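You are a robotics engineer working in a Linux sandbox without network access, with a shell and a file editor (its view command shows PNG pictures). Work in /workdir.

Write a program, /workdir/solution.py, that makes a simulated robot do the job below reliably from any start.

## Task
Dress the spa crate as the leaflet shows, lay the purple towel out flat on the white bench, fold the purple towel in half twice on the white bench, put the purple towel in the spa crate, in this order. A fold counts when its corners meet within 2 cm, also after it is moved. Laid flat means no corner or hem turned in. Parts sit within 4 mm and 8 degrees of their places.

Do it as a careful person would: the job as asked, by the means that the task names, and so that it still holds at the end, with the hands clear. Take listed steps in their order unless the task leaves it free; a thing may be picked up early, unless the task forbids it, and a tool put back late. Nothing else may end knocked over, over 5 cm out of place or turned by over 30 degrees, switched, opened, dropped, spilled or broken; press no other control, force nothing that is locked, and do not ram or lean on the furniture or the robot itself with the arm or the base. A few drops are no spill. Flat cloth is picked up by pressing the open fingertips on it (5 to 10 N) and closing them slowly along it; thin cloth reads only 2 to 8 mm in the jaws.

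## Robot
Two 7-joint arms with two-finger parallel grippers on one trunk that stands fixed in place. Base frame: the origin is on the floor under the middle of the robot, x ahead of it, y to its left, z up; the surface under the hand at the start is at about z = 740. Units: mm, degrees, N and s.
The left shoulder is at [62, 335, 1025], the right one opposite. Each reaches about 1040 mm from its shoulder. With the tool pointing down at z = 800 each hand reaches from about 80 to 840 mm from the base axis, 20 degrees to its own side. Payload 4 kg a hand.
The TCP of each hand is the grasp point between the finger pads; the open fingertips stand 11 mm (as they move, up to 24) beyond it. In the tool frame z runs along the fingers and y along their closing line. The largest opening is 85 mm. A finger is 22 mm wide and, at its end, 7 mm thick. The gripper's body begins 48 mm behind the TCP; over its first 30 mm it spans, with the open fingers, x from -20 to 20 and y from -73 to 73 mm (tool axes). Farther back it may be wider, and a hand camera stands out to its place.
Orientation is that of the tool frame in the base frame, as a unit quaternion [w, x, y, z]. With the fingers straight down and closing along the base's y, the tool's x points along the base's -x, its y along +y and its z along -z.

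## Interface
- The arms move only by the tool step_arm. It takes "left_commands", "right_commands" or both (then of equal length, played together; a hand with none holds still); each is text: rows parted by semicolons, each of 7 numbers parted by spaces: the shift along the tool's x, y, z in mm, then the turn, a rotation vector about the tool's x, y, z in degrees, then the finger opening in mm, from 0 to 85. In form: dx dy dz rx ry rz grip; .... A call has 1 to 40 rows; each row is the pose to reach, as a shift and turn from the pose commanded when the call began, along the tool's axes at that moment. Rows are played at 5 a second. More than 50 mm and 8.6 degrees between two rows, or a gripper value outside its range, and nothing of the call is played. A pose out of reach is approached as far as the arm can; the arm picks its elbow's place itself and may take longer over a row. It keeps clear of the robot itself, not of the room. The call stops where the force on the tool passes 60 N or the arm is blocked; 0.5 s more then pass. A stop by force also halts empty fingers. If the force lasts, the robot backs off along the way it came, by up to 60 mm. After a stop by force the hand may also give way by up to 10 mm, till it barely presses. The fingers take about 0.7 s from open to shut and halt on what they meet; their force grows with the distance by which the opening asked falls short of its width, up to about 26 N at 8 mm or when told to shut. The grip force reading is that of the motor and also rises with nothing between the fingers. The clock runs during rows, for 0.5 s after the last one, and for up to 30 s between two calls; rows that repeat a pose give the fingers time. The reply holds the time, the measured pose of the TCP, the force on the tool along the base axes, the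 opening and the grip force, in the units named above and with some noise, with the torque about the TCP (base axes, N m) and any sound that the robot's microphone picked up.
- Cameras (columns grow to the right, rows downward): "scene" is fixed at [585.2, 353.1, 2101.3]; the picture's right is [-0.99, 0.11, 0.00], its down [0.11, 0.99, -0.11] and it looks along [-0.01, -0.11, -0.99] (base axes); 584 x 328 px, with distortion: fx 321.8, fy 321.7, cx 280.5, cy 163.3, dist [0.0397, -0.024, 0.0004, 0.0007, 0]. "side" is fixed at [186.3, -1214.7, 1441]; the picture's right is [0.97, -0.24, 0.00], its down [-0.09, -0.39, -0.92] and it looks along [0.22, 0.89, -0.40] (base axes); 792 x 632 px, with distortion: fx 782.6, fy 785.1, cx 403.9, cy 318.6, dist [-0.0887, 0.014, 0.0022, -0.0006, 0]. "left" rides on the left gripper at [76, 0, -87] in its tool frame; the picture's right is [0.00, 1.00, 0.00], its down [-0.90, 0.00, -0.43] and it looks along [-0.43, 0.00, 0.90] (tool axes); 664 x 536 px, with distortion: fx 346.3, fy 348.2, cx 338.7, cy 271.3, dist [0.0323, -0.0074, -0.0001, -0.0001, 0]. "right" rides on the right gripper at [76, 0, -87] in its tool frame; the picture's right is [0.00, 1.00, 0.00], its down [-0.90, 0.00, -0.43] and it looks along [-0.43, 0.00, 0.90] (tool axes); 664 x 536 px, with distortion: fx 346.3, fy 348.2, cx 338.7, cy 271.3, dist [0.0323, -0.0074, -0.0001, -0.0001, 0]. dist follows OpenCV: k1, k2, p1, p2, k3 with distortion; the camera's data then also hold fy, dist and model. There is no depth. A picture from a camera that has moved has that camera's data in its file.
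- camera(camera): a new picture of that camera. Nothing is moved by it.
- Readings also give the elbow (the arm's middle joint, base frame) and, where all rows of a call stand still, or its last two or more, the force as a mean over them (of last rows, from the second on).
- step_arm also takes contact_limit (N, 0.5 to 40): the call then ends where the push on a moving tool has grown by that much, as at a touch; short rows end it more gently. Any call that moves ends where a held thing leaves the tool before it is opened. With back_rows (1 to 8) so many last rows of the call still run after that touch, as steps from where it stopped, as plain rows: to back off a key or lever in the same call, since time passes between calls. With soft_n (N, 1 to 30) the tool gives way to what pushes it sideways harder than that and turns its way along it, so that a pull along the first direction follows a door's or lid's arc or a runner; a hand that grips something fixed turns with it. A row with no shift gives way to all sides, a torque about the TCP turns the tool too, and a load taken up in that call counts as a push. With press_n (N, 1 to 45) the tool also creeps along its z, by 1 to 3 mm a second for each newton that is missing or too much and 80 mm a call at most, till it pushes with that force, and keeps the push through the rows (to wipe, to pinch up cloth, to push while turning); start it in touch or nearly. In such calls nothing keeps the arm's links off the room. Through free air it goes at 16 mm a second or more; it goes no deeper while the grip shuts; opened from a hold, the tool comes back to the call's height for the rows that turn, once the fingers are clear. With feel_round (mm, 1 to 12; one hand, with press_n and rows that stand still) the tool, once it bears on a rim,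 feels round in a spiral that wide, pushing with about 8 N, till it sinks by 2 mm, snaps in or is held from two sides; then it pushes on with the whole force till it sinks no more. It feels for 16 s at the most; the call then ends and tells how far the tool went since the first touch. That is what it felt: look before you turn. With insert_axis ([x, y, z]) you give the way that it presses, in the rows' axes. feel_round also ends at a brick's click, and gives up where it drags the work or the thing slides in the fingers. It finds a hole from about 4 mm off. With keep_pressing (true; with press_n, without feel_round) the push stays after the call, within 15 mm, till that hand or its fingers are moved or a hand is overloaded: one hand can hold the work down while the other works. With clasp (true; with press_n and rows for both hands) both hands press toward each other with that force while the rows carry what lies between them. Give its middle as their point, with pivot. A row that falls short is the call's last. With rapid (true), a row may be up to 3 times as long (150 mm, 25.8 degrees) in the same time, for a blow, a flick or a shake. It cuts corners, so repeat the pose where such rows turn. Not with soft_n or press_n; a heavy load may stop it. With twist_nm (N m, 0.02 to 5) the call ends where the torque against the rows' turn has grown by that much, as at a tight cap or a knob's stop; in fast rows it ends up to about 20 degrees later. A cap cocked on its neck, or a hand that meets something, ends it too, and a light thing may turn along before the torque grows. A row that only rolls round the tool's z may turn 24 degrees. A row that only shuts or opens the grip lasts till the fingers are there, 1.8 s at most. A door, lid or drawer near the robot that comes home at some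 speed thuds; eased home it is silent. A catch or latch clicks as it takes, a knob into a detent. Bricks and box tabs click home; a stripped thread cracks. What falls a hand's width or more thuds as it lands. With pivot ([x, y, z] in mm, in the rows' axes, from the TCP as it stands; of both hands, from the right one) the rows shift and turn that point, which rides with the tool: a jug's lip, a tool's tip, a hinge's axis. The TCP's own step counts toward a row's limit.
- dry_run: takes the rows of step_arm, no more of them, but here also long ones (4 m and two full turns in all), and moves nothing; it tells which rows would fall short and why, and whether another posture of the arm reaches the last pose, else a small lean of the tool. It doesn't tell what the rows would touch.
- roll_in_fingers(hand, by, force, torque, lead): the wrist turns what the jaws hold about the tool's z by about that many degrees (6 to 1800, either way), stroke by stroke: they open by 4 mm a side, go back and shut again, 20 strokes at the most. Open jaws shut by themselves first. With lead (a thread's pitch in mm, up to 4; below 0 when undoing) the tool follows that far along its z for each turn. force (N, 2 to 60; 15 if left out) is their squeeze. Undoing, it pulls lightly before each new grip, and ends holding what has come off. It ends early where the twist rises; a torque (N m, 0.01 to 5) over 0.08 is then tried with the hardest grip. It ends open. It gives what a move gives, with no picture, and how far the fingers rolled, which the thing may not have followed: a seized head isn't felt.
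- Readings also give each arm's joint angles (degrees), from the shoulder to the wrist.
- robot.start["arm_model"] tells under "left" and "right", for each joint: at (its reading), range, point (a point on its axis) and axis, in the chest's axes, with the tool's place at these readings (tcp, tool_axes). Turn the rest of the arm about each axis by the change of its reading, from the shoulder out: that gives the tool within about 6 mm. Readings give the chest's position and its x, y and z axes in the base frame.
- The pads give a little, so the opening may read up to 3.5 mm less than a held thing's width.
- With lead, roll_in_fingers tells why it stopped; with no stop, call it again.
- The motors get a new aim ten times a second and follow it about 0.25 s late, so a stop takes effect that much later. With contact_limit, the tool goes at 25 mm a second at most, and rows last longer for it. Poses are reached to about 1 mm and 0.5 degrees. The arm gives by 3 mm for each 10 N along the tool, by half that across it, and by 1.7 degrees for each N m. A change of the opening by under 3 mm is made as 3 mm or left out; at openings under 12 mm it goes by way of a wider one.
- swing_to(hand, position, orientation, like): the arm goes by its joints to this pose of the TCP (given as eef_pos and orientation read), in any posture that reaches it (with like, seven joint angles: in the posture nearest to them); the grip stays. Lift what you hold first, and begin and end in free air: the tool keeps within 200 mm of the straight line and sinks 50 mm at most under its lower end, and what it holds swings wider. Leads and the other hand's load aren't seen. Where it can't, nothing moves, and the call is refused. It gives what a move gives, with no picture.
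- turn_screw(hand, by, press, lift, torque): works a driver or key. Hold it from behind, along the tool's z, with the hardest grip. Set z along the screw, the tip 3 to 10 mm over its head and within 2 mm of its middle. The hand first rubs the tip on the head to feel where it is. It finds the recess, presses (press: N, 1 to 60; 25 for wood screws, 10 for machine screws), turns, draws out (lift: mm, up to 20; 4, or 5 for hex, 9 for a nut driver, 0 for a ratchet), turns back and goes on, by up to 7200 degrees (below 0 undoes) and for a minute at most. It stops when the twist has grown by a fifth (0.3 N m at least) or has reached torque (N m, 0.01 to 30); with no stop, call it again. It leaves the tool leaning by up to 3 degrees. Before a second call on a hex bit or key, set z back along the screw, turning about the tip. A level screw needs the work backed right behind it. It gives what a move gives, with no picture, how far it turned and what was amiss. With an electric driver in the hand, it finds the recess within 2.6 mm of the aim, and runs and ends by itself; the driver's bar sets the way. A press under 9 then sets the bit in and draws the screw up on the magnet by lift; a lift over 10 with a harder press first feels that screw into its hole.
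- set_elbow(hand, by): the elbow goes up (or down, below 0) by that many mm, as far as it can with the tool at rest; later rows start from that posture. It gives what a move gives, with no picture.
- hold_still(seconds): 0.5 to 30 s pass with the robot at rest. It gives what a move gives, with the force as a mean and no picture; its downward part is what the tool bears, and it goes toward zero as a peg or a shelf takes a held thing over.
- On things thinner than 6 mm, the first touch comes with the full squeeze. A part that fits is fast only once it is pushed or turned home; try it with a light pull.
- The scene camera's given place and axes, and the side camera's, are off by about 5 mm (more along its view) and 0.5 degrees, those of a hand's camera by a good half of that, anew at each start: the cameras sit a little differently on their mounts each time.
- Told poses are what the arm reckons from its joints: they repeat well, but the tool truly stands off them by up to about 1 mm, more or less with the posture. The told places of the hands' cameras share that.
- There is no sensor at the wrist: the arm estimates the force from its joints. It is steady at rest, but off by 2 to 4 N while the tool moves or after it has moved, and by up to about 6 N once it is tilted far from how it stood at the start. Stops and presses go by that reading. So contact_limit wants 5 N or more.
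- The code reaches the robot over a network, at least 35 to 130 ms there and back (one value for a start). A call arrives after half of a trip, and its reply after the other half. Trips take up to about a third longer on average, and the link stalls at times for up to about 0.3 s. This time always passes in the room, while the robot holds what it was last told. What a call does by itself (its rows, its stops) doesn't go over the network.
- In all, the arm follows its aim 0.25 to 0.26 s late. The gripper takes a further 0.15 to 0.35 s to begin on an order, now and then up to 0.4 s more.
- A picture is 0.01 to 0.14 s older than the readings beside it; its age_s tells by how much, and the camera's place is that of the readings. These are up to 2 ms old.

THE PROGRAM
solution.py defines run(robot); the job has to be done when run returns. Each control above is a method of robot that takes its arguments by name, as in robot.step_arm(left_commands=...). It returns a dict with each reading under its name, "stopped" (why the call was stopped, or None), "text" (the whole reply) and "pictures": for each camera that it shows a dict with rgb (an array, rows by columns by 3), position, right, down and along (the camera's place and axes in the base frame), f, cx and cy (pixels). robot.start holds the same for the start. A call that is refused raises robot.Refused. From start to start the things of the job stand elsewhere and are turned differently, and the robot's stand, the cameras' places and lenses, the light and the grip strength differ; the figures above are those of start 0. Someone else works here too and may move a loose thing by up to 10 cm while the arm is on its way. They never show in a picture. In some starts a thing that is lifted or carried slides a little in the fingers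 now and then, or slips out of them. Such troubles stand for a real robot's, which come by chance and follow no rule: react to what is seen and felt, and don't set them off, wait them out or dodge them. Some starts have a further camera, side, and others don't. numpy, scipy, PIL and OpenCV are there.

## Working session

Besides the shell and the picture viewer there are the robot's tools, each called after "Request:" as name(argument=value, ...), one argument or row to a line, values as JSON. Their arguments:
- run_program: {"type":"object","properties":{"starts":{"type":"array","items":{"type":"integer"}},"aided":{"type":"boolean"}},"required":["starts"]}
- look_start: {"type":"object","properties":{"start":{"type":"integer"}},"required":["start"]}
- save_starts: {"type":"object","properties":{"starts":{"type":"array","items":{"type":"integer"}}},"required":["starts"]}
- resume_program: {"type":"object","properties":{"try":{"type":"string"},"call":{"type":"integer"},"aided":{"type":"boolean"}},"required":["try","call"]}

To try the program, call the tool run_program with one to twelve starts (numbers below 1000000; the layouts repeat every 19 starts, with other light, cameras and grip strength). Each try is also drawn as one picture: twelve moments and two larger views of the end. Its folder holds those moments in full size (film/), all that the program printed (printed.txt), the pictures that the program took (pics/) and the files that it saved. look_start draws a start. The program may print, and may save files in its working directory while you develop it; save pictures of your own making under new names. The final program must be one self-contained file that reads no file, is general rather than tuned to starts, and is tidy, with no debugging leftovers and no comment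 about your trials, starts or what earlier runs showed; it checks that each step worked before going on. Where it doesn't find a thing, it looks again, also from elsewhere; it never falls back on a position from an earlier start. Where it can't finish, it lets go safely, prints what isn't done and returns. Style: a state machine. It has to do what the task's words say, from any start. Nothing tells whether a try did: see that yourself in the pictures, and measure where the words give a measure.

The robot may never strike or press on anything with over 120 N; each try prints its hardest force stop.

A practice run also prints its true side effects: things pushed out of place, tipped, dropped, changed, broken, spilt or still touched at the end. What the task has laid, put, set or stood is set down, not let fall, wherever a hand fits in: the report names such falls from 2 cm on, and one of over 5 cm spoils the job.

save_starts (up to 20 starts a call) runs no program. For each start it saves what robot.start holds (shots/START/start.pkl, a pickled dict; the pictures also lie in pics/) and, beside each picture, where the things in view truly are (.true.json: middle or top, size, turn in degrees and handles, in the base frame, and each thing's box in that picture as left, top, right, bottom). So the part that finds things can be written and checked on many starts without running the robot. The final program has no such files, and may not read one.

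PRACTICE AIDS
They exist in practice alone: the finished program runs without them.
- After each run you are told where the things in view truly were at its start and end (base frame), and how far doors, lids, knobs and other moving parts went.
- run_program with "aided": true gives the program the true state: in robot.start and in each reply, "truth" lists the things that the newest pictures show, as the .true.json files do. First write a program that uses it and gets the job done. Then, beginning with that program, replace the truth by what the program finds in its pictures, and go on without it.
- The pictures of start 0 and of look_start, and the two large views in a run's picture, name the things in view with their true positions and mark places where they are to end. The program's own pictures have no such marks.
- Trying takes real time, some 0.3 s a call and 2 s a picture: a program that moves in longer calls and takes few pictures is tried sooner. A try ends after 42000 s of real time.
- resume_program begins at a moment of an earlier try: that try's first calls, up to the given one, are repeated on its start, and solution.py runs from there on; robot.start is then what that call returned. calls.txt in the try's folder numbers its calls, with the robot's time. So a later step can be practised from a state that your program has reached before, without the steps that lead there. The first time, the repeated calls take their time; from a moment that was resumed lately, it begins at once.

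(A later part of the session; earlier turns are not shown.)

```bash
cd /workdir; cat src/e_plan.py src/f_rig.py
```

```text
# ---------------------------------------------------------------- what stands where

CLEAR_Z = BENCH_Z + 130


class Solid:
    """A box, or a cylinder about its z."""

    def __init__(self, pose, half, round_=False):
        self.pose, self.half, self.round = pose, np.asarray(half, float), round_

    @staticmethod
    def span(frame, low, high):
        return Solid(frame @ Pose(np.add(low, high) / 2), np.subtract(high, low) / 2)

    def distance(self, points):
        local = np.abs((points - self.pose.p) @ self.pose.R)
        if self.round:
            local = np.stack([np.hypot(local[..., 0], local[..., 1]), local[..., 2]], -1)
        over = local - self.half[-local.shape[-1]:]
        return norm(np.maximum(over, 0)) + np.minimum(over.max(-1), 0)

    def corners(self):
        return self.pose.apply(box_corners(-self.half, self.half))


BENCH = Solid.span(Pose(), (198, -400, 0), (978, 780, BENCH_Z))
SURROUNDINGS = [Solid.span(Pose(), (980, -2000, 0), (2000, 2000, 3000)),
                Solid.span(Pose(), (-1000, 790, 0), (2000, 2000, 3000)),
                Solid.span(Pose(), (-1000, -2000, 0), (2000, -590, 1150)),
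                Solid.span(Pose(), (-200, -430, 0), (150, 430, 1500))]


def part_solids(part, pose):
    if part is BOW:
        return [Solid.span(pose, (-39, -12, -19), (39, 14, 32)), Solid.span(pose, (-8, -5, -35), (8, 8, 0))]
    if part is BOTTLE:
        return [Solid(pose @ Pose((0, 0, -10)), (20, 20, 45), True), Solid(pose, (13, 13, 55), True)]
    return [Solid(pose, part.half, part.round)]


class Scene:
    """What has been found so far."""

    def __init__(self):
        self.crate = self.board = self.leaflet = self.towel = None
        self.loose, self.seated = {}, {}

    def place_of(self, part):
        return self.crate @ self.seated[part] if part in self.seated else self.loose.get(part)

    def things(self, without=None):
        """The solids on the bench."""
        solids = [self.towel] if self.towel else []
        if self.leaflet:
            solids.append(Solid(self.leaflet @ Pose(on_leaflet([(0, 150)])[0], turn((1, 0, 0), 57.5)), (220, 160, 10)))
        if self.board:
            solids += [Solid.span(self.board, (-70, -115, 0), (70, 115, BOARD_TOP)),
                       Solid.span(self.board, (-17, -90, 0), (17, -79, 26))]
        if self.crate:
            (x, y), spans = CRATE_HALF, []
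            spans += [((-x, -y, 0), (x, y, FLOOR)), ((-x, -y, 0), (INSERT_EDGE, y, INSERT_TOP))]
            spans += [((u, -y, 0), (u + WALL, y, RIM)) for u in (-x, x - WALL)]
            spans += [((-x, v, 0), (x, v + WALL, RIM)) for v in (-y, y - WALL)]
            solids += [Solid.span(self.crate, *span) for span in spans]
        for part in PARTS:
            if part is not without and self.place_of(part):
                solids += part_solids(part, self.place_of(part))
        return solids

    def solids(self, without=None):
        return [BENCH, *SURROUNDINGS, *self.things(without)]


FINGER_BALLS = 14


def hand_balls(opening):
    """Balls that fill the hand, the fingers' first: their middles in the tool's frame, and their radii."""
    half, tip = np.asarray(opening) / 2, tip_reach(np.asarray(opening))
    finger = [(x, half + 4, tip - 3.5, 4) for x in (-7.5, 0, 7.5)]
    finger += [(x, half + r, tip - back, r) for x in (-5, 5) for back, r in ((16, 6.5), (30, 8))]
    sides = [(0, half + 13, tip - 48, 17), (0, 44 + half / 5, -65, 24), (0, 22, -68, 22), (81, 12, -97, 30)]
    balls = [(x, side * y, z, r) for group in (finger, sides) for x, y, z, r in group for side in (1, -1)]
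    balls += [(0, 0, -68, 22), (50, 0, -125, 28)] + [(0, 0, z, 50) for z in range(-120, -330, -50)]
    return (np.stack([np.stack(np.broadcast_arrays(x, y, z, half)[:3], -1) for x, y, z, _ in balls], -2),
            np.array([ball[3] for ball in balls]))


def clearance(tools, opening, solids, first=0):
    """How far the hand keeps from the solids, up to 40 mm."""
    middles, radii = hand_balls(opening)
    points, room = tools.apply(middles)[..., first:, :], np.full(tools.p.shape[:-1], 40.0)
    for solid in solids:
        if room.size and solid.distance(tools.p).min() < 420:
            room = np.minimum(room, (solid.distance(points) - radii[first:]).min(-1))
    return room


# ---------------------------------------------------------------- choosing grasps and views

class Grasps:
    """The ways to take a part as it rests: tool poses in the part's frame, the widths taken and each one's worth."""

    def __init__(self, part, pose):
        up = pose.R[2]
        if part is BOW:
            sides, leans, lifts = (90, -90), np.arange(-130.0, 131, 5), (9,)
        else:
            sides = bearing(up) + np.arange(0.0, 360, 15) if part.round else np.arange(0.0, 360, 90)
            leans, lifts = np.arange(-127.5, 128, 7.5), (0,) if up[2] > 0.7 else (0, 6, 12)
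        side, lean, hold, lift = np.array(list(product(sides, leans, part.holds, lifts))).T
        tool = Pose(hold[:, None] * UP + lift[:, None] * up, tool_axes(side, lean))
        width = 2 * (np.full(len(side), part.half[0]) if part.round else np.abs(tool.R[:, :, 1]) @ part.half)
        on_pad = tool.inv().apply(np.arange(-part.half[2], part.hull[:, 2].max(), 1.0)[:, None] * UP)
        depth = tip_reach(width)[:, None] - on_pad[..., 2]
        bearing_length = ((np.abs(on_pad[..., 0]) < 10) & (depth > 2) & (depth < 36)).sum(1)
        worth = np.minimum(bearing_length, 26) - 0.2 * hold
        if part is BOW:
            worth = 20 - np.minimum(0.4 * np.abs(np.abs(lean) - 25), 8)
        keep = (np.abs(tool.R[:, :, 1] @ up) < 0.32) & (tool.R[:, :, 2] @ up < -0.42) & (bearing_length >= 11)
        keep &= clearance(tool, width, part_solids(part, Pose()), FINGER_BALLS + 2) > 0
        ways = list(zip(tool.p[keep], tool.R[keep], width[keep], worth[keep], np.abs(lean[keep]) < (38 if part is BOW else 61)))
        if abs(up[2]) < 0.3 and part in (JAR, CANDLE, SOAP):
            for end, roll in product((UP, -UP), np.arange(-30.0, 31, 10)):
                down = -turn(UP, roll) @ unit(up * [1, 1, 0])
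                ways.append((-6 * down, np.stack([np.cross(end, down), end, down], -1), 2 * part.half[2], 5, False))
        places, axes, self.width, self.worth, self.seats = map(np.array, zip(*ways))
        self.tool = Pose(places, axes)

    def merits(self, arm, poses, solids, wanted, gaps):
        """For each pose of the part and each grasp wanted: how well the arm does it, and with what opening."""
        merit = np.full((len(poses.p), len(self.width)), -np.inf)
        opening = np.zeros(merit.shape)
        row, column = np.nonzero(np.broadcast_to(wanted, merit.shape))
        tools = poses[row] @ self.tool[column]
        ease = np.minimum(arm.ease(tools), arm.ease(tools.moved(130 * UP)) + 5)
        row, column, tools, ease = row[ease > 3], column[ease > 3], tools[ease > 3], ease[ease > 3]
        shut = clearance(tools, self.width[column], solids)
        base = 9 * np.sqrt(np.minimum(ease, 35)) - 0.15 * angle_between(tools.R[..., 2], -UP)
        for gap in gaps:
            width = np.minimum(self.width[column] + gap, 85)
            room = np.minimum(shut, clearance(tools, width, solids))
            value = np.where(room > 1, base + 10 * np.sqrt(np.clip(room, 0, 9)) + 3 * np.sqrt(gap), -np.inf)
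            better = value > merit[row, column]
            merit[row[better], column[better]], opening[row[better], column[better]] = value[better], width[better]
        return merit, opening


@dataclass
class Transfer:
    """One way to carry a part: to its seat (goal in the crate's frame) or to a free place (goal in the base frame)."""
    merit: float
    hand: str
    grasp: Pose
    width: float
    take_opening: float
    leave_opening: float
    goal: Pose
    to_seat: bool


TAKE_GAPS, LEAVE_GAPS = (8, 15, 28), (7, 14)


def best_transfers(arms, scene, part, pose, goals, frame=None):
    """For each hand the best transfer of the part to one of the goals, which lie in the frame if one is given."""
    grasps, solids = Grasps(part, pose), scene.solids(part)
    for hand, arm in arms.items():
        wanted = grasps.seats if frame else True
        take, take_opening = (x[0] for x in grasps.merits(arm, Pose.stack([pose]), solids, wanted, TAKE_GAPS))
        leave, leave_opening = grasps.merits(arm, (frame or Pose()) @ goals, solids, take > -np.inf, LEAVE_GAPS)
        total = take + leave + grasps.worth
        for k in range(len(total)) if total.size else ():
            g = total[k].argmax()
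            if total[k, g] > -np.inf:
                yield k, Transfer(total[k, g], hand, grasps.tool[g], grasps.width[g], take_opening[g],
                                  leave_opening[k, g], goals[k], frame is not None)


def seats_of(part):
    spins = (0.0,) if part is BOW else np.arange(0.0, 360, 30 if part.round else 180)
    return part.seat() @ Pose(R=turn(UP, spins))


def plan_seating(arms, scene, part, pose):
    transfers = [t for _, t in best_transfers(arms, scene, part, pose, seats_of(part), scene.crate)]
    return max(transfers, key=lambda t: t.merit + 8 * (t.hand == "right"), default=None)


def plan_staging(arms, scene, part, pose):
    """A transfer to a free place on the bench, turned so that the part can be taken to its seat from there."""
    up, things = pose.R[2], scene.things(part)
    if part is BOW:
        rest_up, height = np.array([0, np.sin(np.radians(80)), np.cos(np.radians(80))]), 13.0
    else:
        k = np.abs(up).argmax()
        rest_up = unit(up * [1, 1, 0]) if part.round and k < 2 else np.sign(up) * np.eye(3)[k]
        height = part.half[k]
    axes = pose.R @ turn(np.cross(rest_up, up), angle_between(rest_up, up))
    spots = lattice(np.arange(300.0, 860, 35), np.arange(-300.0, 450, 35), BENCH_Z + height)
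    room = np.min([solid.distance(spots - (height - 4) * UP) for solid in things], axis=0)
    chosen = []
    for k in np.argsort(0.05 * norm(spots - pose.p) - np.minimum(room, 100)):
        if room[k] > min(norm(part.half) + 12, room.max() - 1) and all(norm(spots[k] - spot) > 65 for spot in chosen):
            chosen.append(spots[k])
    spots = np.array(chosen)
    stages = Pose(np.repeat(spots, 12, 0), np.tile(turn(UP, np.arange(0.0, 360, 30)) @ axes, (len(spots), 1, 1)))
    grasps, solids, onward = Grasps(part, stages[0]), scene.solids(part), np.full(len(stages.p), -np.inf)
    for arm in arms.values():
        leave = grasps.merits(arm, scene.crate @ seats_of(part), solids, grasps.seats, LEAVE_GAPS)[0].max(0)
        leave += grasps.worth
        wanted = (leave > -np.inf) & (leave >= np.sort(leave)[-30:][0])
        onward = np.maximum(onward, (grasps.merits(arm, stages, solids, wanted, TAKE_GAPS[-1:])[0] + leave).max(1))
    best = np.argsort(-onward)[:40]
    transfers = [replace(t, merit=min(t.merit, onward[best[k]]) + 0.1 * (t.merit + onward[best[k]] - 400))
                 for k, t in best_transfers(arms, scene, part, pose, stages[best]) if onward[best[k]] > -np.inf]
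    return max(transfers, key=lambda t: t.merit + 8 * (t.hand == "right"), default=None)


def tilted(side, lean, toward):
    """Fingers down with the camera on one side, then the fingertips swung toward any side."""
    return turn(np.cross(heading(toward), UP), lean) @ tool_axes(side)


def plan_view(arm, scene, target, distance, slant, near, unlike=(), unlike_rolls=(), low=CLEAR_Z):
    """A pose that shows the target above the fingers from about that slant, and from other sides than given."""
    side, lean, toward = np.array(list(product(np.arange(0.0, 360, 20), (0, 12, 24, 36, 48), np.arange(0.0, 360, 30)))).T
    axes = tilted(side, lean, toward)
    gaze = axes @ (-0.19, 0, 0.982)
    tools = Pose(target - distance * gaze - axes @ (76, 0, -87), axes)
    floor = Solid.span(Pose(), (0, -1000, 0), (1000, 1000, low))
    merit = np.minimum(arm.ease(tools), 22) + 3 * np.minimum(clearance(tools, 85, [floor, *scene.solids()]), 15)
    merit -= 0.6 * np.abs(angle_between(gaze, -UP) - slant) + 0.015 * norm(tools.p - near.p)
    merit -= 0.04 * angle_between(axes[:, :, 0], near.R[:, 0]) + 0.05 * np.abs(axes[:, 2, 1]) * 90
    for eye in unlike:
        merit += 30 * np.minimum(np.abs(np.cross(gaze, unit(target - eye))[:, 2]) / 0.3, 1)
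    for other in unlike_rolls:
        merit += 0.3 * np.minimum(angle_between(axes[:, :, 0], other.R[:, 0]), 100)
    return tools[np.where(arm.ease(tools) > 8, merit, merit - 100).argmax()]


# ---------------------------------------------------------------- moving

PARKS = {"left": Pose((430, 540, 1100), tool_axes(10, 12)), "right": Pose((440, -370, 1100), tool_axes(15, 12))}


class Rig:
    """The robot's controls in terms of poses in the base frame."""

    def __init__(self, robot):
        self.robot = robot
        self.reading = dict(robot.start)
        chest = np.array(robot.start["chest position"], float)
        self.arms = {hand: Arm(robot.start["arm_model"][hand], chest) for hand in HANDS}
        self.grip = {hand: min(85.0, self.opening(hand)) for hand in HANDS}
        self.mount = {hand: Pose() for hand in HANDS}
        self.fell_short = False

    def pose(self, hand):
        w, x, y, z = self.reading[hand + "_orientation"]
        return Pose(self.reading[hand + "_eef_pos"], Rotation.from_quat([x, y, z, w]).as_matrix())

    def opening(self, hand):
        return self.reading[hand + "_opening"]

    def force(self, hand):
        return np.array(self.reading[hand + "_force"], float)

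    def joints(self, hand):
        return np.array(self.reading[hand + "_joint angles"], float)

    def swivel(self, hand):
        angles = np.arange(-120.0, 121.0, 3.0)
        elbows = [self.arms[hand].solve(self.pose(hand), angle)[2] for angle in angles]
        return angles[np.argmin(norm(np.array(elbows) - self.reading[hand + "_elbow"]))]

    def look(self, camera):
        picture = self.robot.camera(camera=camera)["pictures"][camera]
        if camera not in HANDS:
            return View(picture)
        return View(picture, self.mount[camera], self.pose(camera), self.opening(camera))

    def note(self, reply):
        self.reading.update(reply)
        return reply["stopped"]

    def play(self, rows, **options):
        """Plays {hand: [(pose, opening), ...]}; gives the reason of a stop, or None."""
        count = max(len(track) for track in rows.values())
        origin = {hand: self.pose(hand) for hand in rows}
        for first in range(0, count, 40):
            commands = {}
            for hand, track in rows.items():
                track = (track + track[-1:] * count)[first:min(count, first + 40)]
                back = origin[hand].inv()
                steps = [(back @ pose, grip) for pose, grip in track]
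                commands[hand + "_commands"] = "; ".join(
                    " ".join("%.2f" % v for v in (*step.p, *rotvec(step.R), grip)) for step, grip in steps)
                origin[hand], self.grip[hand] = track[-1]
            stopped = self.note(self.robot.step_arm(**commands, **options))
            self.fell_short = "out of reach" in self.reading["text"]
            if stopped or self.fell_short:
                return stopped or "out of reach"
        return None

    def track(self, hand, poses, grip=None, step=45.0, swing=8.0, start=None):
        """Rows that lead through the poses, each of at most `step` mm and `swing` degrees."""
        grip = self.grip[hand] if grip is None else grip
        rows, last = [], start or self.pose(hand)
        for pose in poses:
            count = int(np.ceil(max(norm(pose.p - last.p) / step, norm(rotvec(last.R.T @ pose.R)) / swing, 1e-6)))
            rows += [(between(last, pose, k / count), grip) for k in range(1, count + 1)]
            last = pose
        return rows

    def move(self, hand, *poses, grip=None, step=45.0, swing=8.0, rest=0, **options):
        rows = self.track(hand, poses, grip, step, swing)
        return self.play({hand: rows + rows[-1:] * rest}, **options)

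    def shift(self, hand, by, **options):
        return self.move(hand, self.pose(hand).moved(by), **options)

    def set_grip(self, hand, grip, rows=1, **options):
        """Takes the fingers to an opening, evenly over so many rows."""
        here = self.pose(hand)
        widths = np.linspace(min(85.0, self.opening(hand)), grip, rows + 1)[1:]
        return self.play({hand: [(here, max(0.0, width)) for width in widths]}, **options)

    def sweep(self, hand, start, goal, solids):
        """Poses from start to goal, by the roll and the detour that keep the joints free and the hand clear."""
        arm, axis = self.arms[hand], np.cross(start.R[:, 2], goal.R[:, 2])
        lean = unit(axis) * angle_between(start.R[:, 2], goal.R[:, 2])
        roll = rotvec((from_rotvec(lean) @ start.R).T @ goal.R)[2]
        middle = (start.p + goal.p) / 2
        outward = unit(at(middle - arm.shoulder, 0))
        inward = (at(arm.shoulder + 520 * outward, middle[2]) - middle) * 0.7
        upright = np.cross(unit(start.R[:, 2] + goal.R[:, 2]), unit(0.4 * outward - UP)) * 57
        options = []
        for whole, bulge, swing in product((roll, roll - 360 * np.sign(roll)), (0 * UP, inward), (0 * UP, upright)):
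            count = int(np.ceil(max((norm(goal.p - start.p) + 2 * norm(bulge)) / 45,
                                    (np.hypot(norm(lean), whole) + 2 * norm(swing)) / 8, 1e-6)))
            share = np.linspace(0, 1, count + 1)[:, None]
            arc = np.sin(np.pi * share)
            path = Pose(start.p + share * (goal.p - start.p) + arc * bulge,
                        from_rotvec(arc * swing) @ from_rotvec(share * lean) @ start.R @ from_rotvec(share * whole * UP))
            last = np.unwrap(arm.solve(path)[0][:, 6], period=360)
            last += 360 * np.round((self.joints(hand)[6] - last[0]) / 360)
            ease = np.minimum(arm.ease(path), 160 - np.abs(last))[count // 6:]
            room = clearance(path, self.grip[hand], solids)
            options.append((min(ease.min(), 14) + 3 * min(room.min(), 15) - 0.15 * count, path))
        path = max(options, key=lambda option: option[0])[1]
        return [path[k] for k in range(1, len(path.p))]

    def route(self, hand, goal, height, solids, grip=None, step=45.0):
        """Rows up to a height, across and down to the goal."""
        here = self.pose(hand)
        start, end = here.at_height(max(here.p[2], height)), goal.at_height(max(goal.p[2], height))
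        poses = [start] * int(start.p[2] > here.p[2] + 1) + self.sweep(hand, start, end, solids)
        return self.track(hand, poses + [goal] * int(end.p[2] > goal.p[2] + 1), grip, step + 0.1, 8.1)

    def swing(self, hand, goal):
        """Goes by the joints into the usual posture, elbow up; tells whether it did."""
        x, y, z, w = Rotation.from_matrix(goal.R).as_quat().tolist()
        try:
            return not self.note(self.robot.swing_to(hand=hand, position=goal.p.tolist(), orientation=[w, x, y, z],
                                                     like=self.arms[hand].solve(goal)[0].tolist()))
        except self.robot.Refused:
            return False

    def travel(self, goals, height, solids, grip=None, step=45.0):
        """Takes each hand to its goal over everything lower than the height; tells whether they got there."""
        for hand in goals:
            if abs(self.swivel(hand)) > 30 and self.pose(hand).p[2] > CLEAR_Z:
                self.note(self.robot.set_elbow(hand=hand, by=200))
        stopped = self.play({hand: self.route(hand, goal, height, solids, grip, step) for hand, goal in goals.items()})
        if self.fell_short:
            for hand, goal in goals.items():
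                if not self.is_at(hand, goal):
                    self.move(hand, self.pose(hand).at_height(max(self.pose(hand).p[2], 1020)))
                    self.swing(hand, PARKS[hand])
                    stopped = self.play({hand: self.route(hand, goal, height, solids, grip, step)})
        return (not stopped or self.fell_short) and all(self.is_at(hand, goal) for hand, goal in goals.items())

    def is_at(self, hand, goal):
        miss = goal.inv() @ self.pose(hand)
        return norm(miss.p) < 6 and norm(rotvec(miss.R)) < 3
```

```bash
cd /workdir; cat src/g_dress.py; cat src/x_dbg.py src/x_ids.py exp.py
```

```text
# ---------------------------------------------------------------- the job: looking round

class GiveUp(Exception):
    """A step has failed too often."""


class Lookout:
    """Keeps the scene up to date with the hands' cameras."""

    def __init__(self, robot):
        self.rig, self.scene, self.tries = Rig(robot), Scene(), Counter()

    def count(self, what, limit):
        self.tries[what] += 1
        if self.tries[what] > limit:
            raise GiveUp("%s failed %d times" % (what, limit))

    def park(self, *hands):
        goals = {hand: PARKS[hand] for hand in hands if not self.rig.is_at(hand, PARKS[hand])}
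        if goals:
            self.rig.travel(goals, 1000, self.scene.solids())

    def go(self, hand, goal, height=CLEAR_Z + 35, **options):
        """Takes one hand to a pose, with the other out of its way."""
        self.park(*set(HANDS) - {hand})
        return self.rig.travel({hand: goal}, height, self.scene.solids(), **options)

    def view(self, hand, target, distance, slant, unlike=(), rolled=False, grip=85):
        goal = plan_view(self.rig.arms[hand], self.scene, target, distance, slant, self.rig.pose(hand),
                         [] if rolled else [view.pose.p for view in unlike], [view.tool for view in unlike] * rolled)
        self.go(hand, goal, grip=grip)
        return self.rig.look(hand)

    def barred(self, view):
        """The pixels where no part is to be sought: off the bench, on the leaflet's drawings, on the crate's label."""
        barred = view.hidden | ~view.cover(box_corners((198, -400, BENCH_Z), (978, 780, BENCH_Z + 70)))
        barred |= view.cover(self.scene.leaflet.apply(on_leaflet([(-215, 15), (215, 15), (215, 300), (-215, 300)])))
        return barred

    def covers(self, view, held=()):
        """The pixels where the crate may be hidden."""
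        solids = [solid for part in PARTS if self.scene.place_of(part) for solid in part_solids(part, self.scene.place_of(part))]
        return np.any([view.hidden] + [view.cover(solid.corners(), 2) for solid in [*solids, *held]], axis=0)

    def find_crate(self, views):
        crate, score = locate(views, CRATE_MARKS, np.arange(0.0, 360, 4))
        if score > 1.4:
            self.scene.crate = crate
        return score > 1.4

    def follow_crate(self, view, held=()):
        """Fits the crate to a view, where it stood or else wherever it now shows; tells whether it fits."""
        known = self.scene.crate
        for anew in (False, True):
            if not anew or self.find_crate([view, self.rig.look("scene")]):
                crate, _, agreed, shown = fit_crate([view], self.scene.crate, covers=[self.covers(view, held)])
                if agreed > max(45, 0.7 * shown):
                    self.scene.crate = crate
                    return True
        self.scene.crate = known
        return False

    def watch_crate(self, hand, held=lambda: (), grip=85):
        """Looks at the whole crate until its edges fit; gives that view."""
        views = []
        for _ in range(5):
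            views.append(self.view(hand, self.scene.crate.p, 370, 10, views[-2:], rolled=True, grip=grip))
            if self.follow_crate(views[-1], held()):
                return views[-1]
        raise GiveUp("the crate's edges don't show")

    def calibrate(self, hand):
        """Finds how the hand's camera sits on its mount, from three views of the crate with the wrist rolled."""
        views = []
        for _ in range(8):
            views = views[-2:] + [self.view(hand, self.scene.crate.p, 400, 16, views[-2:], rolled=True)]
            self.find_crate(views[-1:])
            crate, mount, agreed, shown = fit_crate(views, self.scene.crate, calibrate=True)
            if len(views) == 3 and agreed > max(200, 0.75 * shown):
                self.scene.crate, self.rig.mount[hand] = crate, mount
                for view in views:
                    view.pose = view.told @ mount
                return views
        raise GiveUp("the crate's edges don't show")

    def find_parts(self, views):
        """Notes the loose parts that the views show, and gives those that two of them agree on."""
        barred, sure = [self.barred(view) for view in views], []
        for part in (part for part in PARTS if part not in self.scene.seated):
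            patches = [patch for patch in map(Patch.find, views, [part] * len(views), barred) if patch]
            patches.sort(key=lambda patch: -patch.area * (1.2 - patch.cut.mean()))
            patches = [patch for patch in patches if norm(patch.place - patches[0].place) < 90][:3]
            if len(patches) > 1 or patches and part not in self.scene.loose:
                pose, fits = pose_part(part, patches)
                if len(patches) > 1 and fits:
                    sure.append(part)
                if part in sure or part not in self.scene.loose:
                    self.scene.loose[part] = pose
        return sure

    def find_fixtures(self, views):
        """Notes the leaflet, the board and the towel's heap, to keep clear of them."""
        scene, grid = self.scene, Grid((200, -400), (980, 780), 5.0)
        scene.leaflet = locate(views, LEAFLET_MARKS, np.arange(-135.0, -44, 3))[0]
        board, score = locate(views, BOARD_MARKS, np.arange(-180.0, 0, 3))
        scene.board = board if score > 1.0 else None
        heap = np.sum([grid.draw(view, view.mask("purple"), BENCH_Z + 20) for view in views], 0) > 0.6
        if heap.any():
            middle, size, angle = cv2.minAreaRect(grid.xy[largest(heap)].astype(np.float32))
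            scene.towel = Solid(Pose(at(middle, BENCH_Z + 30), turn(UP, angle)), (size[0] / 2, size[1] / 2, 35))


# ---------------------------------------------------------------- the job: dressing the crate

class Dresser(Lookout):
    """The states that dress the crate. Each state gives the next."""

    def survey(self):
        rig = self.rig
        rig.play({hand: rig.track(hand, [rig.pose(hand).at_height(max(rig.pose(hand).p[2], 1100))], 85) for hand in HANDS})
        self.park(*HANDS)
        for hand in HANDS:
            rig.swing(hand, PARKS[hand])
        views = [rig.look(camera) for camera in ("scene", *HANDS)]
        self.find_fixtures(views)
        while not self.find_crate(views):
            self.count("finding the crate", 3)
            views.append(self.view("right", at((550, 100), BENCH_Z), 550, 20, views[3:]))
        views += self.calibrate("left")
        near = self.calibrate("right")
        for _ in range(2):
            near.append(self.view("right", at((560, -150), BENCH_Z), 520, 36, near[3:]))
        self.find_fixtures(views[:1] + views[-3:] + near)
        self.find_parts(near)
        return self.choose_part

    def choose_part(self):
        self.part = next((part for part in PARTS if part not in self.scene.seated), None)
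        return self.inspect if self.part else self.check_crate

    def search(self):
        """Looks the bench over, piece by piece, for a part that is not where it was."""
        self.count("finding the " + self.part.name, 6)
        last = self.scene.loose.pop(self.part, self.rig.pose("right")).p
        places = lattice((400, 720), (-200, 120, 440), BENCH_Z)
        for place in [at(np.clip(last[:2], (350, -280), (800, 600)), BENCH_Z), *places[np.argsort(norm(places - last))]]:
            hand, views = "left" if place[1] > 250 else "right", []
            for _ in range(2):
                views.append(self.view(hand, place, 480, 34, views))
            self.find_parts(views)
            if self.part in self.scene.loose:
                return self.inspect
        raise GiveUp("the %s is nowhere to be seen" % self.part.name)

    def inspect(self):
        """Looks at the part from two sides, or more."""
        if self.part not in self.scene.loose:
            return self.search
        views = []
        for _ in range(4):
            place = self.scene.loose[self.part].p
            views.append(self.view("left" if place[1] > 250 else "right", place, 310, 38, views[-3:]))
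            if len(views) > 1 and self.part in self.find_parts(views[-3:]):
                return self.plan
        return self.search

    def plan(self):
        """Chooses a grasp that leads to the seat, or else to a better place; failing both, moves a neighbour away."""
        scene, part = self.scene, self.part
        self.count("placing the " + part.name, 10)
        given = (self.rig.arms, scene, part, scene.loose[part])
        wanted = part is next(other for other in PARTS if other not in scene.seated)
        if part is BOW:
            wanted &= min(solid.distance(scene.loose[part].p) for solid in scene.things(part)) > 40
        self.transfer = plan_seating(*given) if wanted else None
        if not self.transfer or self.transfer.merit < 150:
            staging = plan_staging(*given)
            if not self.transfer or staging and staging.merit > self.transfer.merit + 15 * self.tries["placing the " + part.name]:
                self.transfer = staging
        if self.transfer:
            return self.take
        others = [other for other in scene.loose if other is not part and norm(scene.loose[other].p - scene.loose[part].p) < 130]
        self.part = min(others, key=lambda other: norm(scene.loose[other].p - scene.loose[part].p)
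                        + 50 * self.tries["placing the " + other.name], default=part)
        return self.inspect

    def take(self):
        rig, part, transfer, hand = self.rig, self.part, self.transfer, self.transfer.hand
        pose = self.scene.loose[part]
        if not self.go(hand, (pose @ transfer.grasp).at_height(CLEAR_Z + 35), grip=85):
            return self.inspect
        seen = follow_part(part, rig.look(hand), pose, (3, 3, 0.7, 1, 1, 2))
        if not seen or norm(seen.p - pose.p) > 6:
            return self.inspect
        self.taken_from = tool = pose @ transfer.grasp
        top = max(solid.corners()[:, 2].max() for solid in part_solids(part, pose))
        rig.move(hand, tool.at_height(min(top + 32, CLEAR_Z + 35)), grip=transfer.take_opening, step=30, rest=1)
        if rig.move(hand, tool, step=5, contact_limit=8) and rig.pose(hand).p[2] > tool.p[2] + 5:
            rig.move(hand, rig.pose(hand).at_height(CLEAR_Z + 35), step=25)
            return self.inspect
        self.in_hand = rig.pose(hand).inv() @ pose
        self.in_hand = self.in_hand.moved(-self.in_hand.p * [0, 1, 0])
        rig.set_grip(hand, transfer.width - 12, rows=3)
        self.carry_z = CLEAR_Z + norm(self.in_hand.apply(box_corners(-part.half, part.half))).max()
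        self.dropped = False
        if self.holds():
            rig.move(hand, rig.pose(hand).moved(20 * UP), rig.pose(hand).at_height(self.carry_z), step=20)
        if not self.holds():
            return self.recover
        del self.scene.loose[part]
        return self.bring_to_seat if transfer.to_seat else self.set_down

    def holds(self):
        width = self.transfer.width
        least = width - (11 if self.part is BOW else 6)
        self.dropped |= "left the tool" in self.rig.reading["text"] or not least < self.rig.opening(self.transfer.hand) < width + 5
        return not self.dropped

    def let_go(self, opening):
        rig, hand = self.rig, self.transfer.hand
        rig.set_grip(hand, opening, rows=3)
        rig.move(hand, rig.pose(hand), rig.pose(hand).moved(25 * UP), step=10)
        rig.move(hand, rig.pose(hand).at_height(max(rig.pose(hand).p[2], CLEAR_Z + 40)), step=30)

    def recover(self):
        """The part is not in the fingers: it is sought under the hand first."""
        tool = self.rig.pose(self.transfer.hand)
        self.let_go(min(85, self.rig.opening(self.transfer.hand) + 16))
        self.scene.loose[self.part] = Pose(at(tool.p, BENCH_Z + 25))
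        return self.search

    def lower(self, tool):
        """Sets the part down at a tool pose and lets go."""
        rig, hand = self.rig, self.transfer.hand
        self.go(hand, tool.at_height(self.carry_z), self.carry_z, step=35)
        if self.holds():
            rig.move(hand, tool.moved(30 * UP), step=25, rest=1)
        if self.holds():
            rig.move(hand, tool, step=4, contact_limit=6)
        if not self.holds():
            return self.recover
        self.scene.loose[self.part] = rig.pose(hand) @ self.in_hand
        self.let_go(self.transfer.leave_opening)
        return self.choose_part

    def set_down(self):
        return self.lower(self.transfer.goal @ self.in_hand.inv())

    def put_back(self):
        hand = self.transfer.hand
        self.rig.move(hand, self.rig.pose(hand).at_height(self.carry_z), step=20)
        return self.lower(self.taken_from)

    def seat_tool(self):
        return self.scene.crate @ self.transfer.goal @ self.in_hand.inv()

    def held_solids(self):
        return part_solids(self.part, self.rig.pose(self.transfer.hand) @ self.in_hand)

    def see_bow_in_hand(self, view):
        """The soft bow creeps along the fingers as they squeeze it: notes where it now sits."""
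        squeeze = min(1.0, (view.opening + 0.5) / 79)
        seen = follow_part(BOW, view, view.tool @ self.in_hand, (0.05, 0.5, 2, 0.05, 0.05, 0.5), view.tool.R, squeeze)
        if seen:
            self.in_hand = Pose((view.tool.inv() @ seen).p * [1, 0, 1], self.in_hand.R)

    def crate_has_moved(self, view):
        crate, _, agreed, shown = fit_crate([view], self.scene.crate, covers=[self.covers(view, self.held_solids())])
        return shown > 70 and (agreed < 0.4 * shown or agreed > 0.75 * shown and norm(crate.p - self.scene.crate.p) > 7)

    def bring_to_seat(self):
        """Looks at the crate with the part in hand, and goes over the seat."""
        rig, hand = self.rig, self.transfer.hand
        for _ in range(2):
            self.watch_crate(hand, self.held_solids, None)
            there = self.holds() and self.go(hand, self.seat_tool().at_height(self.carry_z), self.carry_z, step=35)
            if not self.holds():
                return self.recover
            if there and not self.crate_has_moved(rig.look(hand)):
                break
        return self.seat if there else self.put_back

    def seat(self):
        """Lowers the part into its pocket, or the bow's clip onto the wall, trying to either side if it is held up."""
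        rig, hand, bow = self.rig, self.transfer.hand, self.part is BOW
        mouth, step = (13, 1.5) if bow else (INSERT_TOP - POCKET_FLOOR, 2.2)
        across = self.scene.crate.R[:, 1] if bow else unit(at(np.cross(rig.pose(hand).R[:, 1], UP), 0))
        rig.move(hand, self.seat_tool().at_height(self.carry_z), step=10)
        if rig.move(hand, self.seat_tool().moved((mouth + 10) * UP), step=5, contact_limit=10):
            return self.put_back if self.holds() else self.recover
        if bow:
            self.see_bow_in_hand(rig.look(hand))
        for offset in (0, 1, -1, 2, -2, 3, -3):
            tool = self.seat_tool().moved(offset * step * across)
            rig.move(hand, tool.moved((mouth + 6) * UP), step=5, rest=1)
            rig.move(hand, tool.moved(-4 * UP), step=2.5, contact_limit=14 if bow else 7)
            if not self.holds():
                return self.recover
            if rig.pose(hand).p[2] < tool.p[2] + 4:
                self.scene.seated[self.part] = self.transfer.goal
                self.let_go(self.transfer.leave_opening)
                return self.check_part
            rig.move(hand, rig.pose(hand).at_height(tool.p[2] + mouth + 6), step=5)
        return self.put_back

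    def sits(self, part, views):
        """Whether the views show the part in its place."""
        pose = self.scene.place_of(part)
        patches = [patch for patch in (Patch.near(view, part, pose) for view in views) if patch]
        if part is BOW and patches:
            seen, cost = fit_patches(part, patches, pose, (3, 2, 3, 4, 4, 3))
            return cost < 45 and norm(seen.p - pose.p) < 4 and norm(rotvec(pose.R.T @ seen.R)) < 8
        return bool(patches) and all(patch.lies_on(part, pose) for patch in patches)

    def check_part(self):
        """Sees that the part sits in its place; if not, it counts as loose again."""
        hand, part = self.transfer.hand, self.part
        views = [self.watch_crate(hand)]
        for _ in range(3):
            views.append(self.view(hand, self.scene.place_of(part).p, 280, 35, views[1:]))
            if self.sits(part, views[-2:]):
                return self.choose_part
        self.scene.loose[part] = self.scene.crate @ self.scene.seated.pop(part)
        return self.choose_part

    def check_crate(self):
        self.park(*HANDS)
        return None


import time as _time, json as _json, traceback as _tb
_LOG = open('log.txt', 'a')
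np.set_printoptions(suppress=True, linewidth=200, precision=1)
def log(*a, **k):
    print(*a, file=_LOG, flush=True)
T0 = _time.time()
KNOWN = {}; LOOKS = []; CALLS = [0]
NAMES = {'jar': 'bath salts jar', 'bottle': 'citrus lotion bottle', 'candle': 'red votive candle', 'soap': 'guest soap', 'bow': 'yellow clip bow'}
def body(t):
    x = heading(t['yaw']); a = np.radians(t['tilt'])
    z = np.cos(a) * UP + np.sin(a) * heading(t['yaw'] - 90)
    return Pose(t['centre'], np.stack([x, np.cross(z, x), z], -1))
class Spy:
    def __init__(self, robot):
        self._r = robot; self.start = robot.start; self.Refused = robot.Refused; self.learn(robot.start); self.t = 0
    def learn(self, r):
        for t in r.get('truth', []):
            if 'centre' in t: KNOWN[t['name']] = t
    def __getattr__(self, name):
        def call(**k):
            CALLS[0] += 1
            try: r = getattr(self._r, name)(**k)
            except self.Refused as e: log('    REFUSED', name, str(e)[:150]); raise
            self.learn(r); self.t = r.get('time', self.t); text = r.get('text', '')
            flags = [w for w in ('out of reach', 'leant', 'left the tool', 'heard') if w in text]
            if (r.get('stopped') or flags) and name != 'set_elbow':
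                hands = [h for h in HANDS if h + '_commands' in k or k.get('hand') == h]
                log('    #%d %s' % (CALLS[0], name), (r.get('stopped') or '').replace('stopped in ', '').replace('the force on the tool changed', 'touch')[:42], flags, [l for l in text.split('\n') if 'heard' in l or 'leant' in l][:1], *[(h[0], r[h + '_eef_pos'], r[h + '_force'], r[h + '_opening']) for h in hands])
            if name == 'swing_to' and self.t > 14: log('    #%d' % CALLS[0], name, k.get('hand'))
            return r
        return call
_look = Rig.look
def look(self, camera):
    v = _look(self, camera); v.n = CALLS[0]
    m = self.mount.get(camera, Pose())
    LOOKS.append(dict(n=v.n, camera=camera, opening=v.opening, mount=[m.p.tolist(), m.R.tolist()], truth=dict(KNOWN)))
    _json.dump(LOOKS, open('looks.json', 'w'))
    return v
Rig.look = look
def err(part, pose):
    t = KNOWN.get(NAMES[part.name])
    if not t or pose is None: return 'none' if pose is None else str(pose.p)
    B = body(t); return 'err %s dz %.0f dx %.0f' % (pose.p - B.p, angle_between(pose.R[:, 2], B.R[:, 2]), 0 if part.round else angle_between(pose.R[:, 0], B.R[:, 0]))
_follow = follow_part
def follow_part(part, view, pose, *a, **k):
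    r = _follow(part, view, pose, *a, **k)
    log('    follow #%d' % view.n, part.name, 'from', err(part, pose), '->', err(part, r)); return r
_pose_part = pose_part
def pose_part(part, patches):
    r = _pose_part(part, patches); t = KNOWN.get(NAMES[part.name])
    bad = t and (norm(r[0].p - t['centre']) > 4 or angle_between(r[0].R[:, 2], body(t).R[:, 2]) > 8)
    if bad and r[1] and len(patches) > 1 or part is getattr(JOB[0], 'part', None): log('    pose', [p.view.n for p in patches], part.name, err(part, r[0]), r[1], 'BAD' if bad else '')
    return r
_fit_crate = fit_crate
def fit_crate(views, crate, calibrate=False, covers=None):
    r = _fit_crate(views, crate, calibrate, covers); t = KNOWN.get('spa crate')
    if len(views) == 3 or (not calibrate and (r[2] < 0.75 * r[3] or r[2] < 70 or t and norm(r[0].p[:2] - t['centre'][:2]) > 2)):
        log('    crate', [v.n for v in views], 'err', (r[0].p - t['centre'])[:2] if t else r[0].p, 'share %d/%d' % r[2:], *(['mount', r[1].p] if calibrate else []))
    return r
JOB = [None]
def drive(job, state, limit=520):
    JOB[0] = job
    try:
        while state and job.rig.robot.t < limit:
            extra = ''
            if state.__name__ == 'take':
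                t = job.transfer; a = job.scene.loose[job.part] @ t.grasp
                extra = '%s merit %.0f seat %s lean %.0f open %.0f hold %s %s' % (t.hand, t.merit, t.to_seat, angle_between(a.R[:, 2], -UP), t.take_opening, t.grasp.p, '' if t.to_seat else t.goal.p)
            if state.__name__ not in ('choose_part', 'plan'):
                log('%s #%d t=%.0f real=%.0f' % (state.__name__, CALLS[0], job.rig.robot.t, _time.time() - T0), getattr(getattr(job, 'part', None), 'name', ''), extra)
            state = state()
    except Exception:
        log(''.join(_tb.format_exc().splitlines(True)[-6:]))
def dress_report():
    c = KNOWN.get('spa crate')
    if not c: return
    C = Pose(at(c['centre'], 740), turn(UP, c['yaw']))
    for p in PARTS:
        t = KNOWN.get(NAMES[p.name])
        if t: d = (C @ p.seat()).inv() @ body(t); log('RESULT', p.name, d.p, 'tilt', t['tilt'], '' if p.round else 'yaw %.0f' % wrap(d.yaw, 360 if p is BOW else 180))
LAYOUTS = {0: [465.0, 143.0], 1: [498.0, 94.0], 2: [526.0, 110.0], 3: [651.0, 79.0], 4: [501.0, 67.0], 5: [538.0, 99.0], 6: [567.0, 72.0], 7: [532.0, 115.0], 8: [499.0, 97.0], 9: [583.0, 104.0], 10: [634.0, 65.0], 11: [596.0, 105.0], 12: [474.0, 116.0], 13: [438.0, 106.0], 14: [576.0, 109.0], 15: [540.0, 124.0], 16: [514.0, 129.0], 17: [592.0, 72.0], 18: [646.0, 136.0]}
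def layout_of(rig):
    c = truth_of(rig, "spa crate")["centre"][:2]
    return min(LAYOUTS, key=lambda s: norm(np.array(LAYOUTS[s]) - c))
def run(robot):
    job = Dresser(Spy(robot))
    drive(job, job.survey)
    job.rig.look('scene'); dress_report()
```

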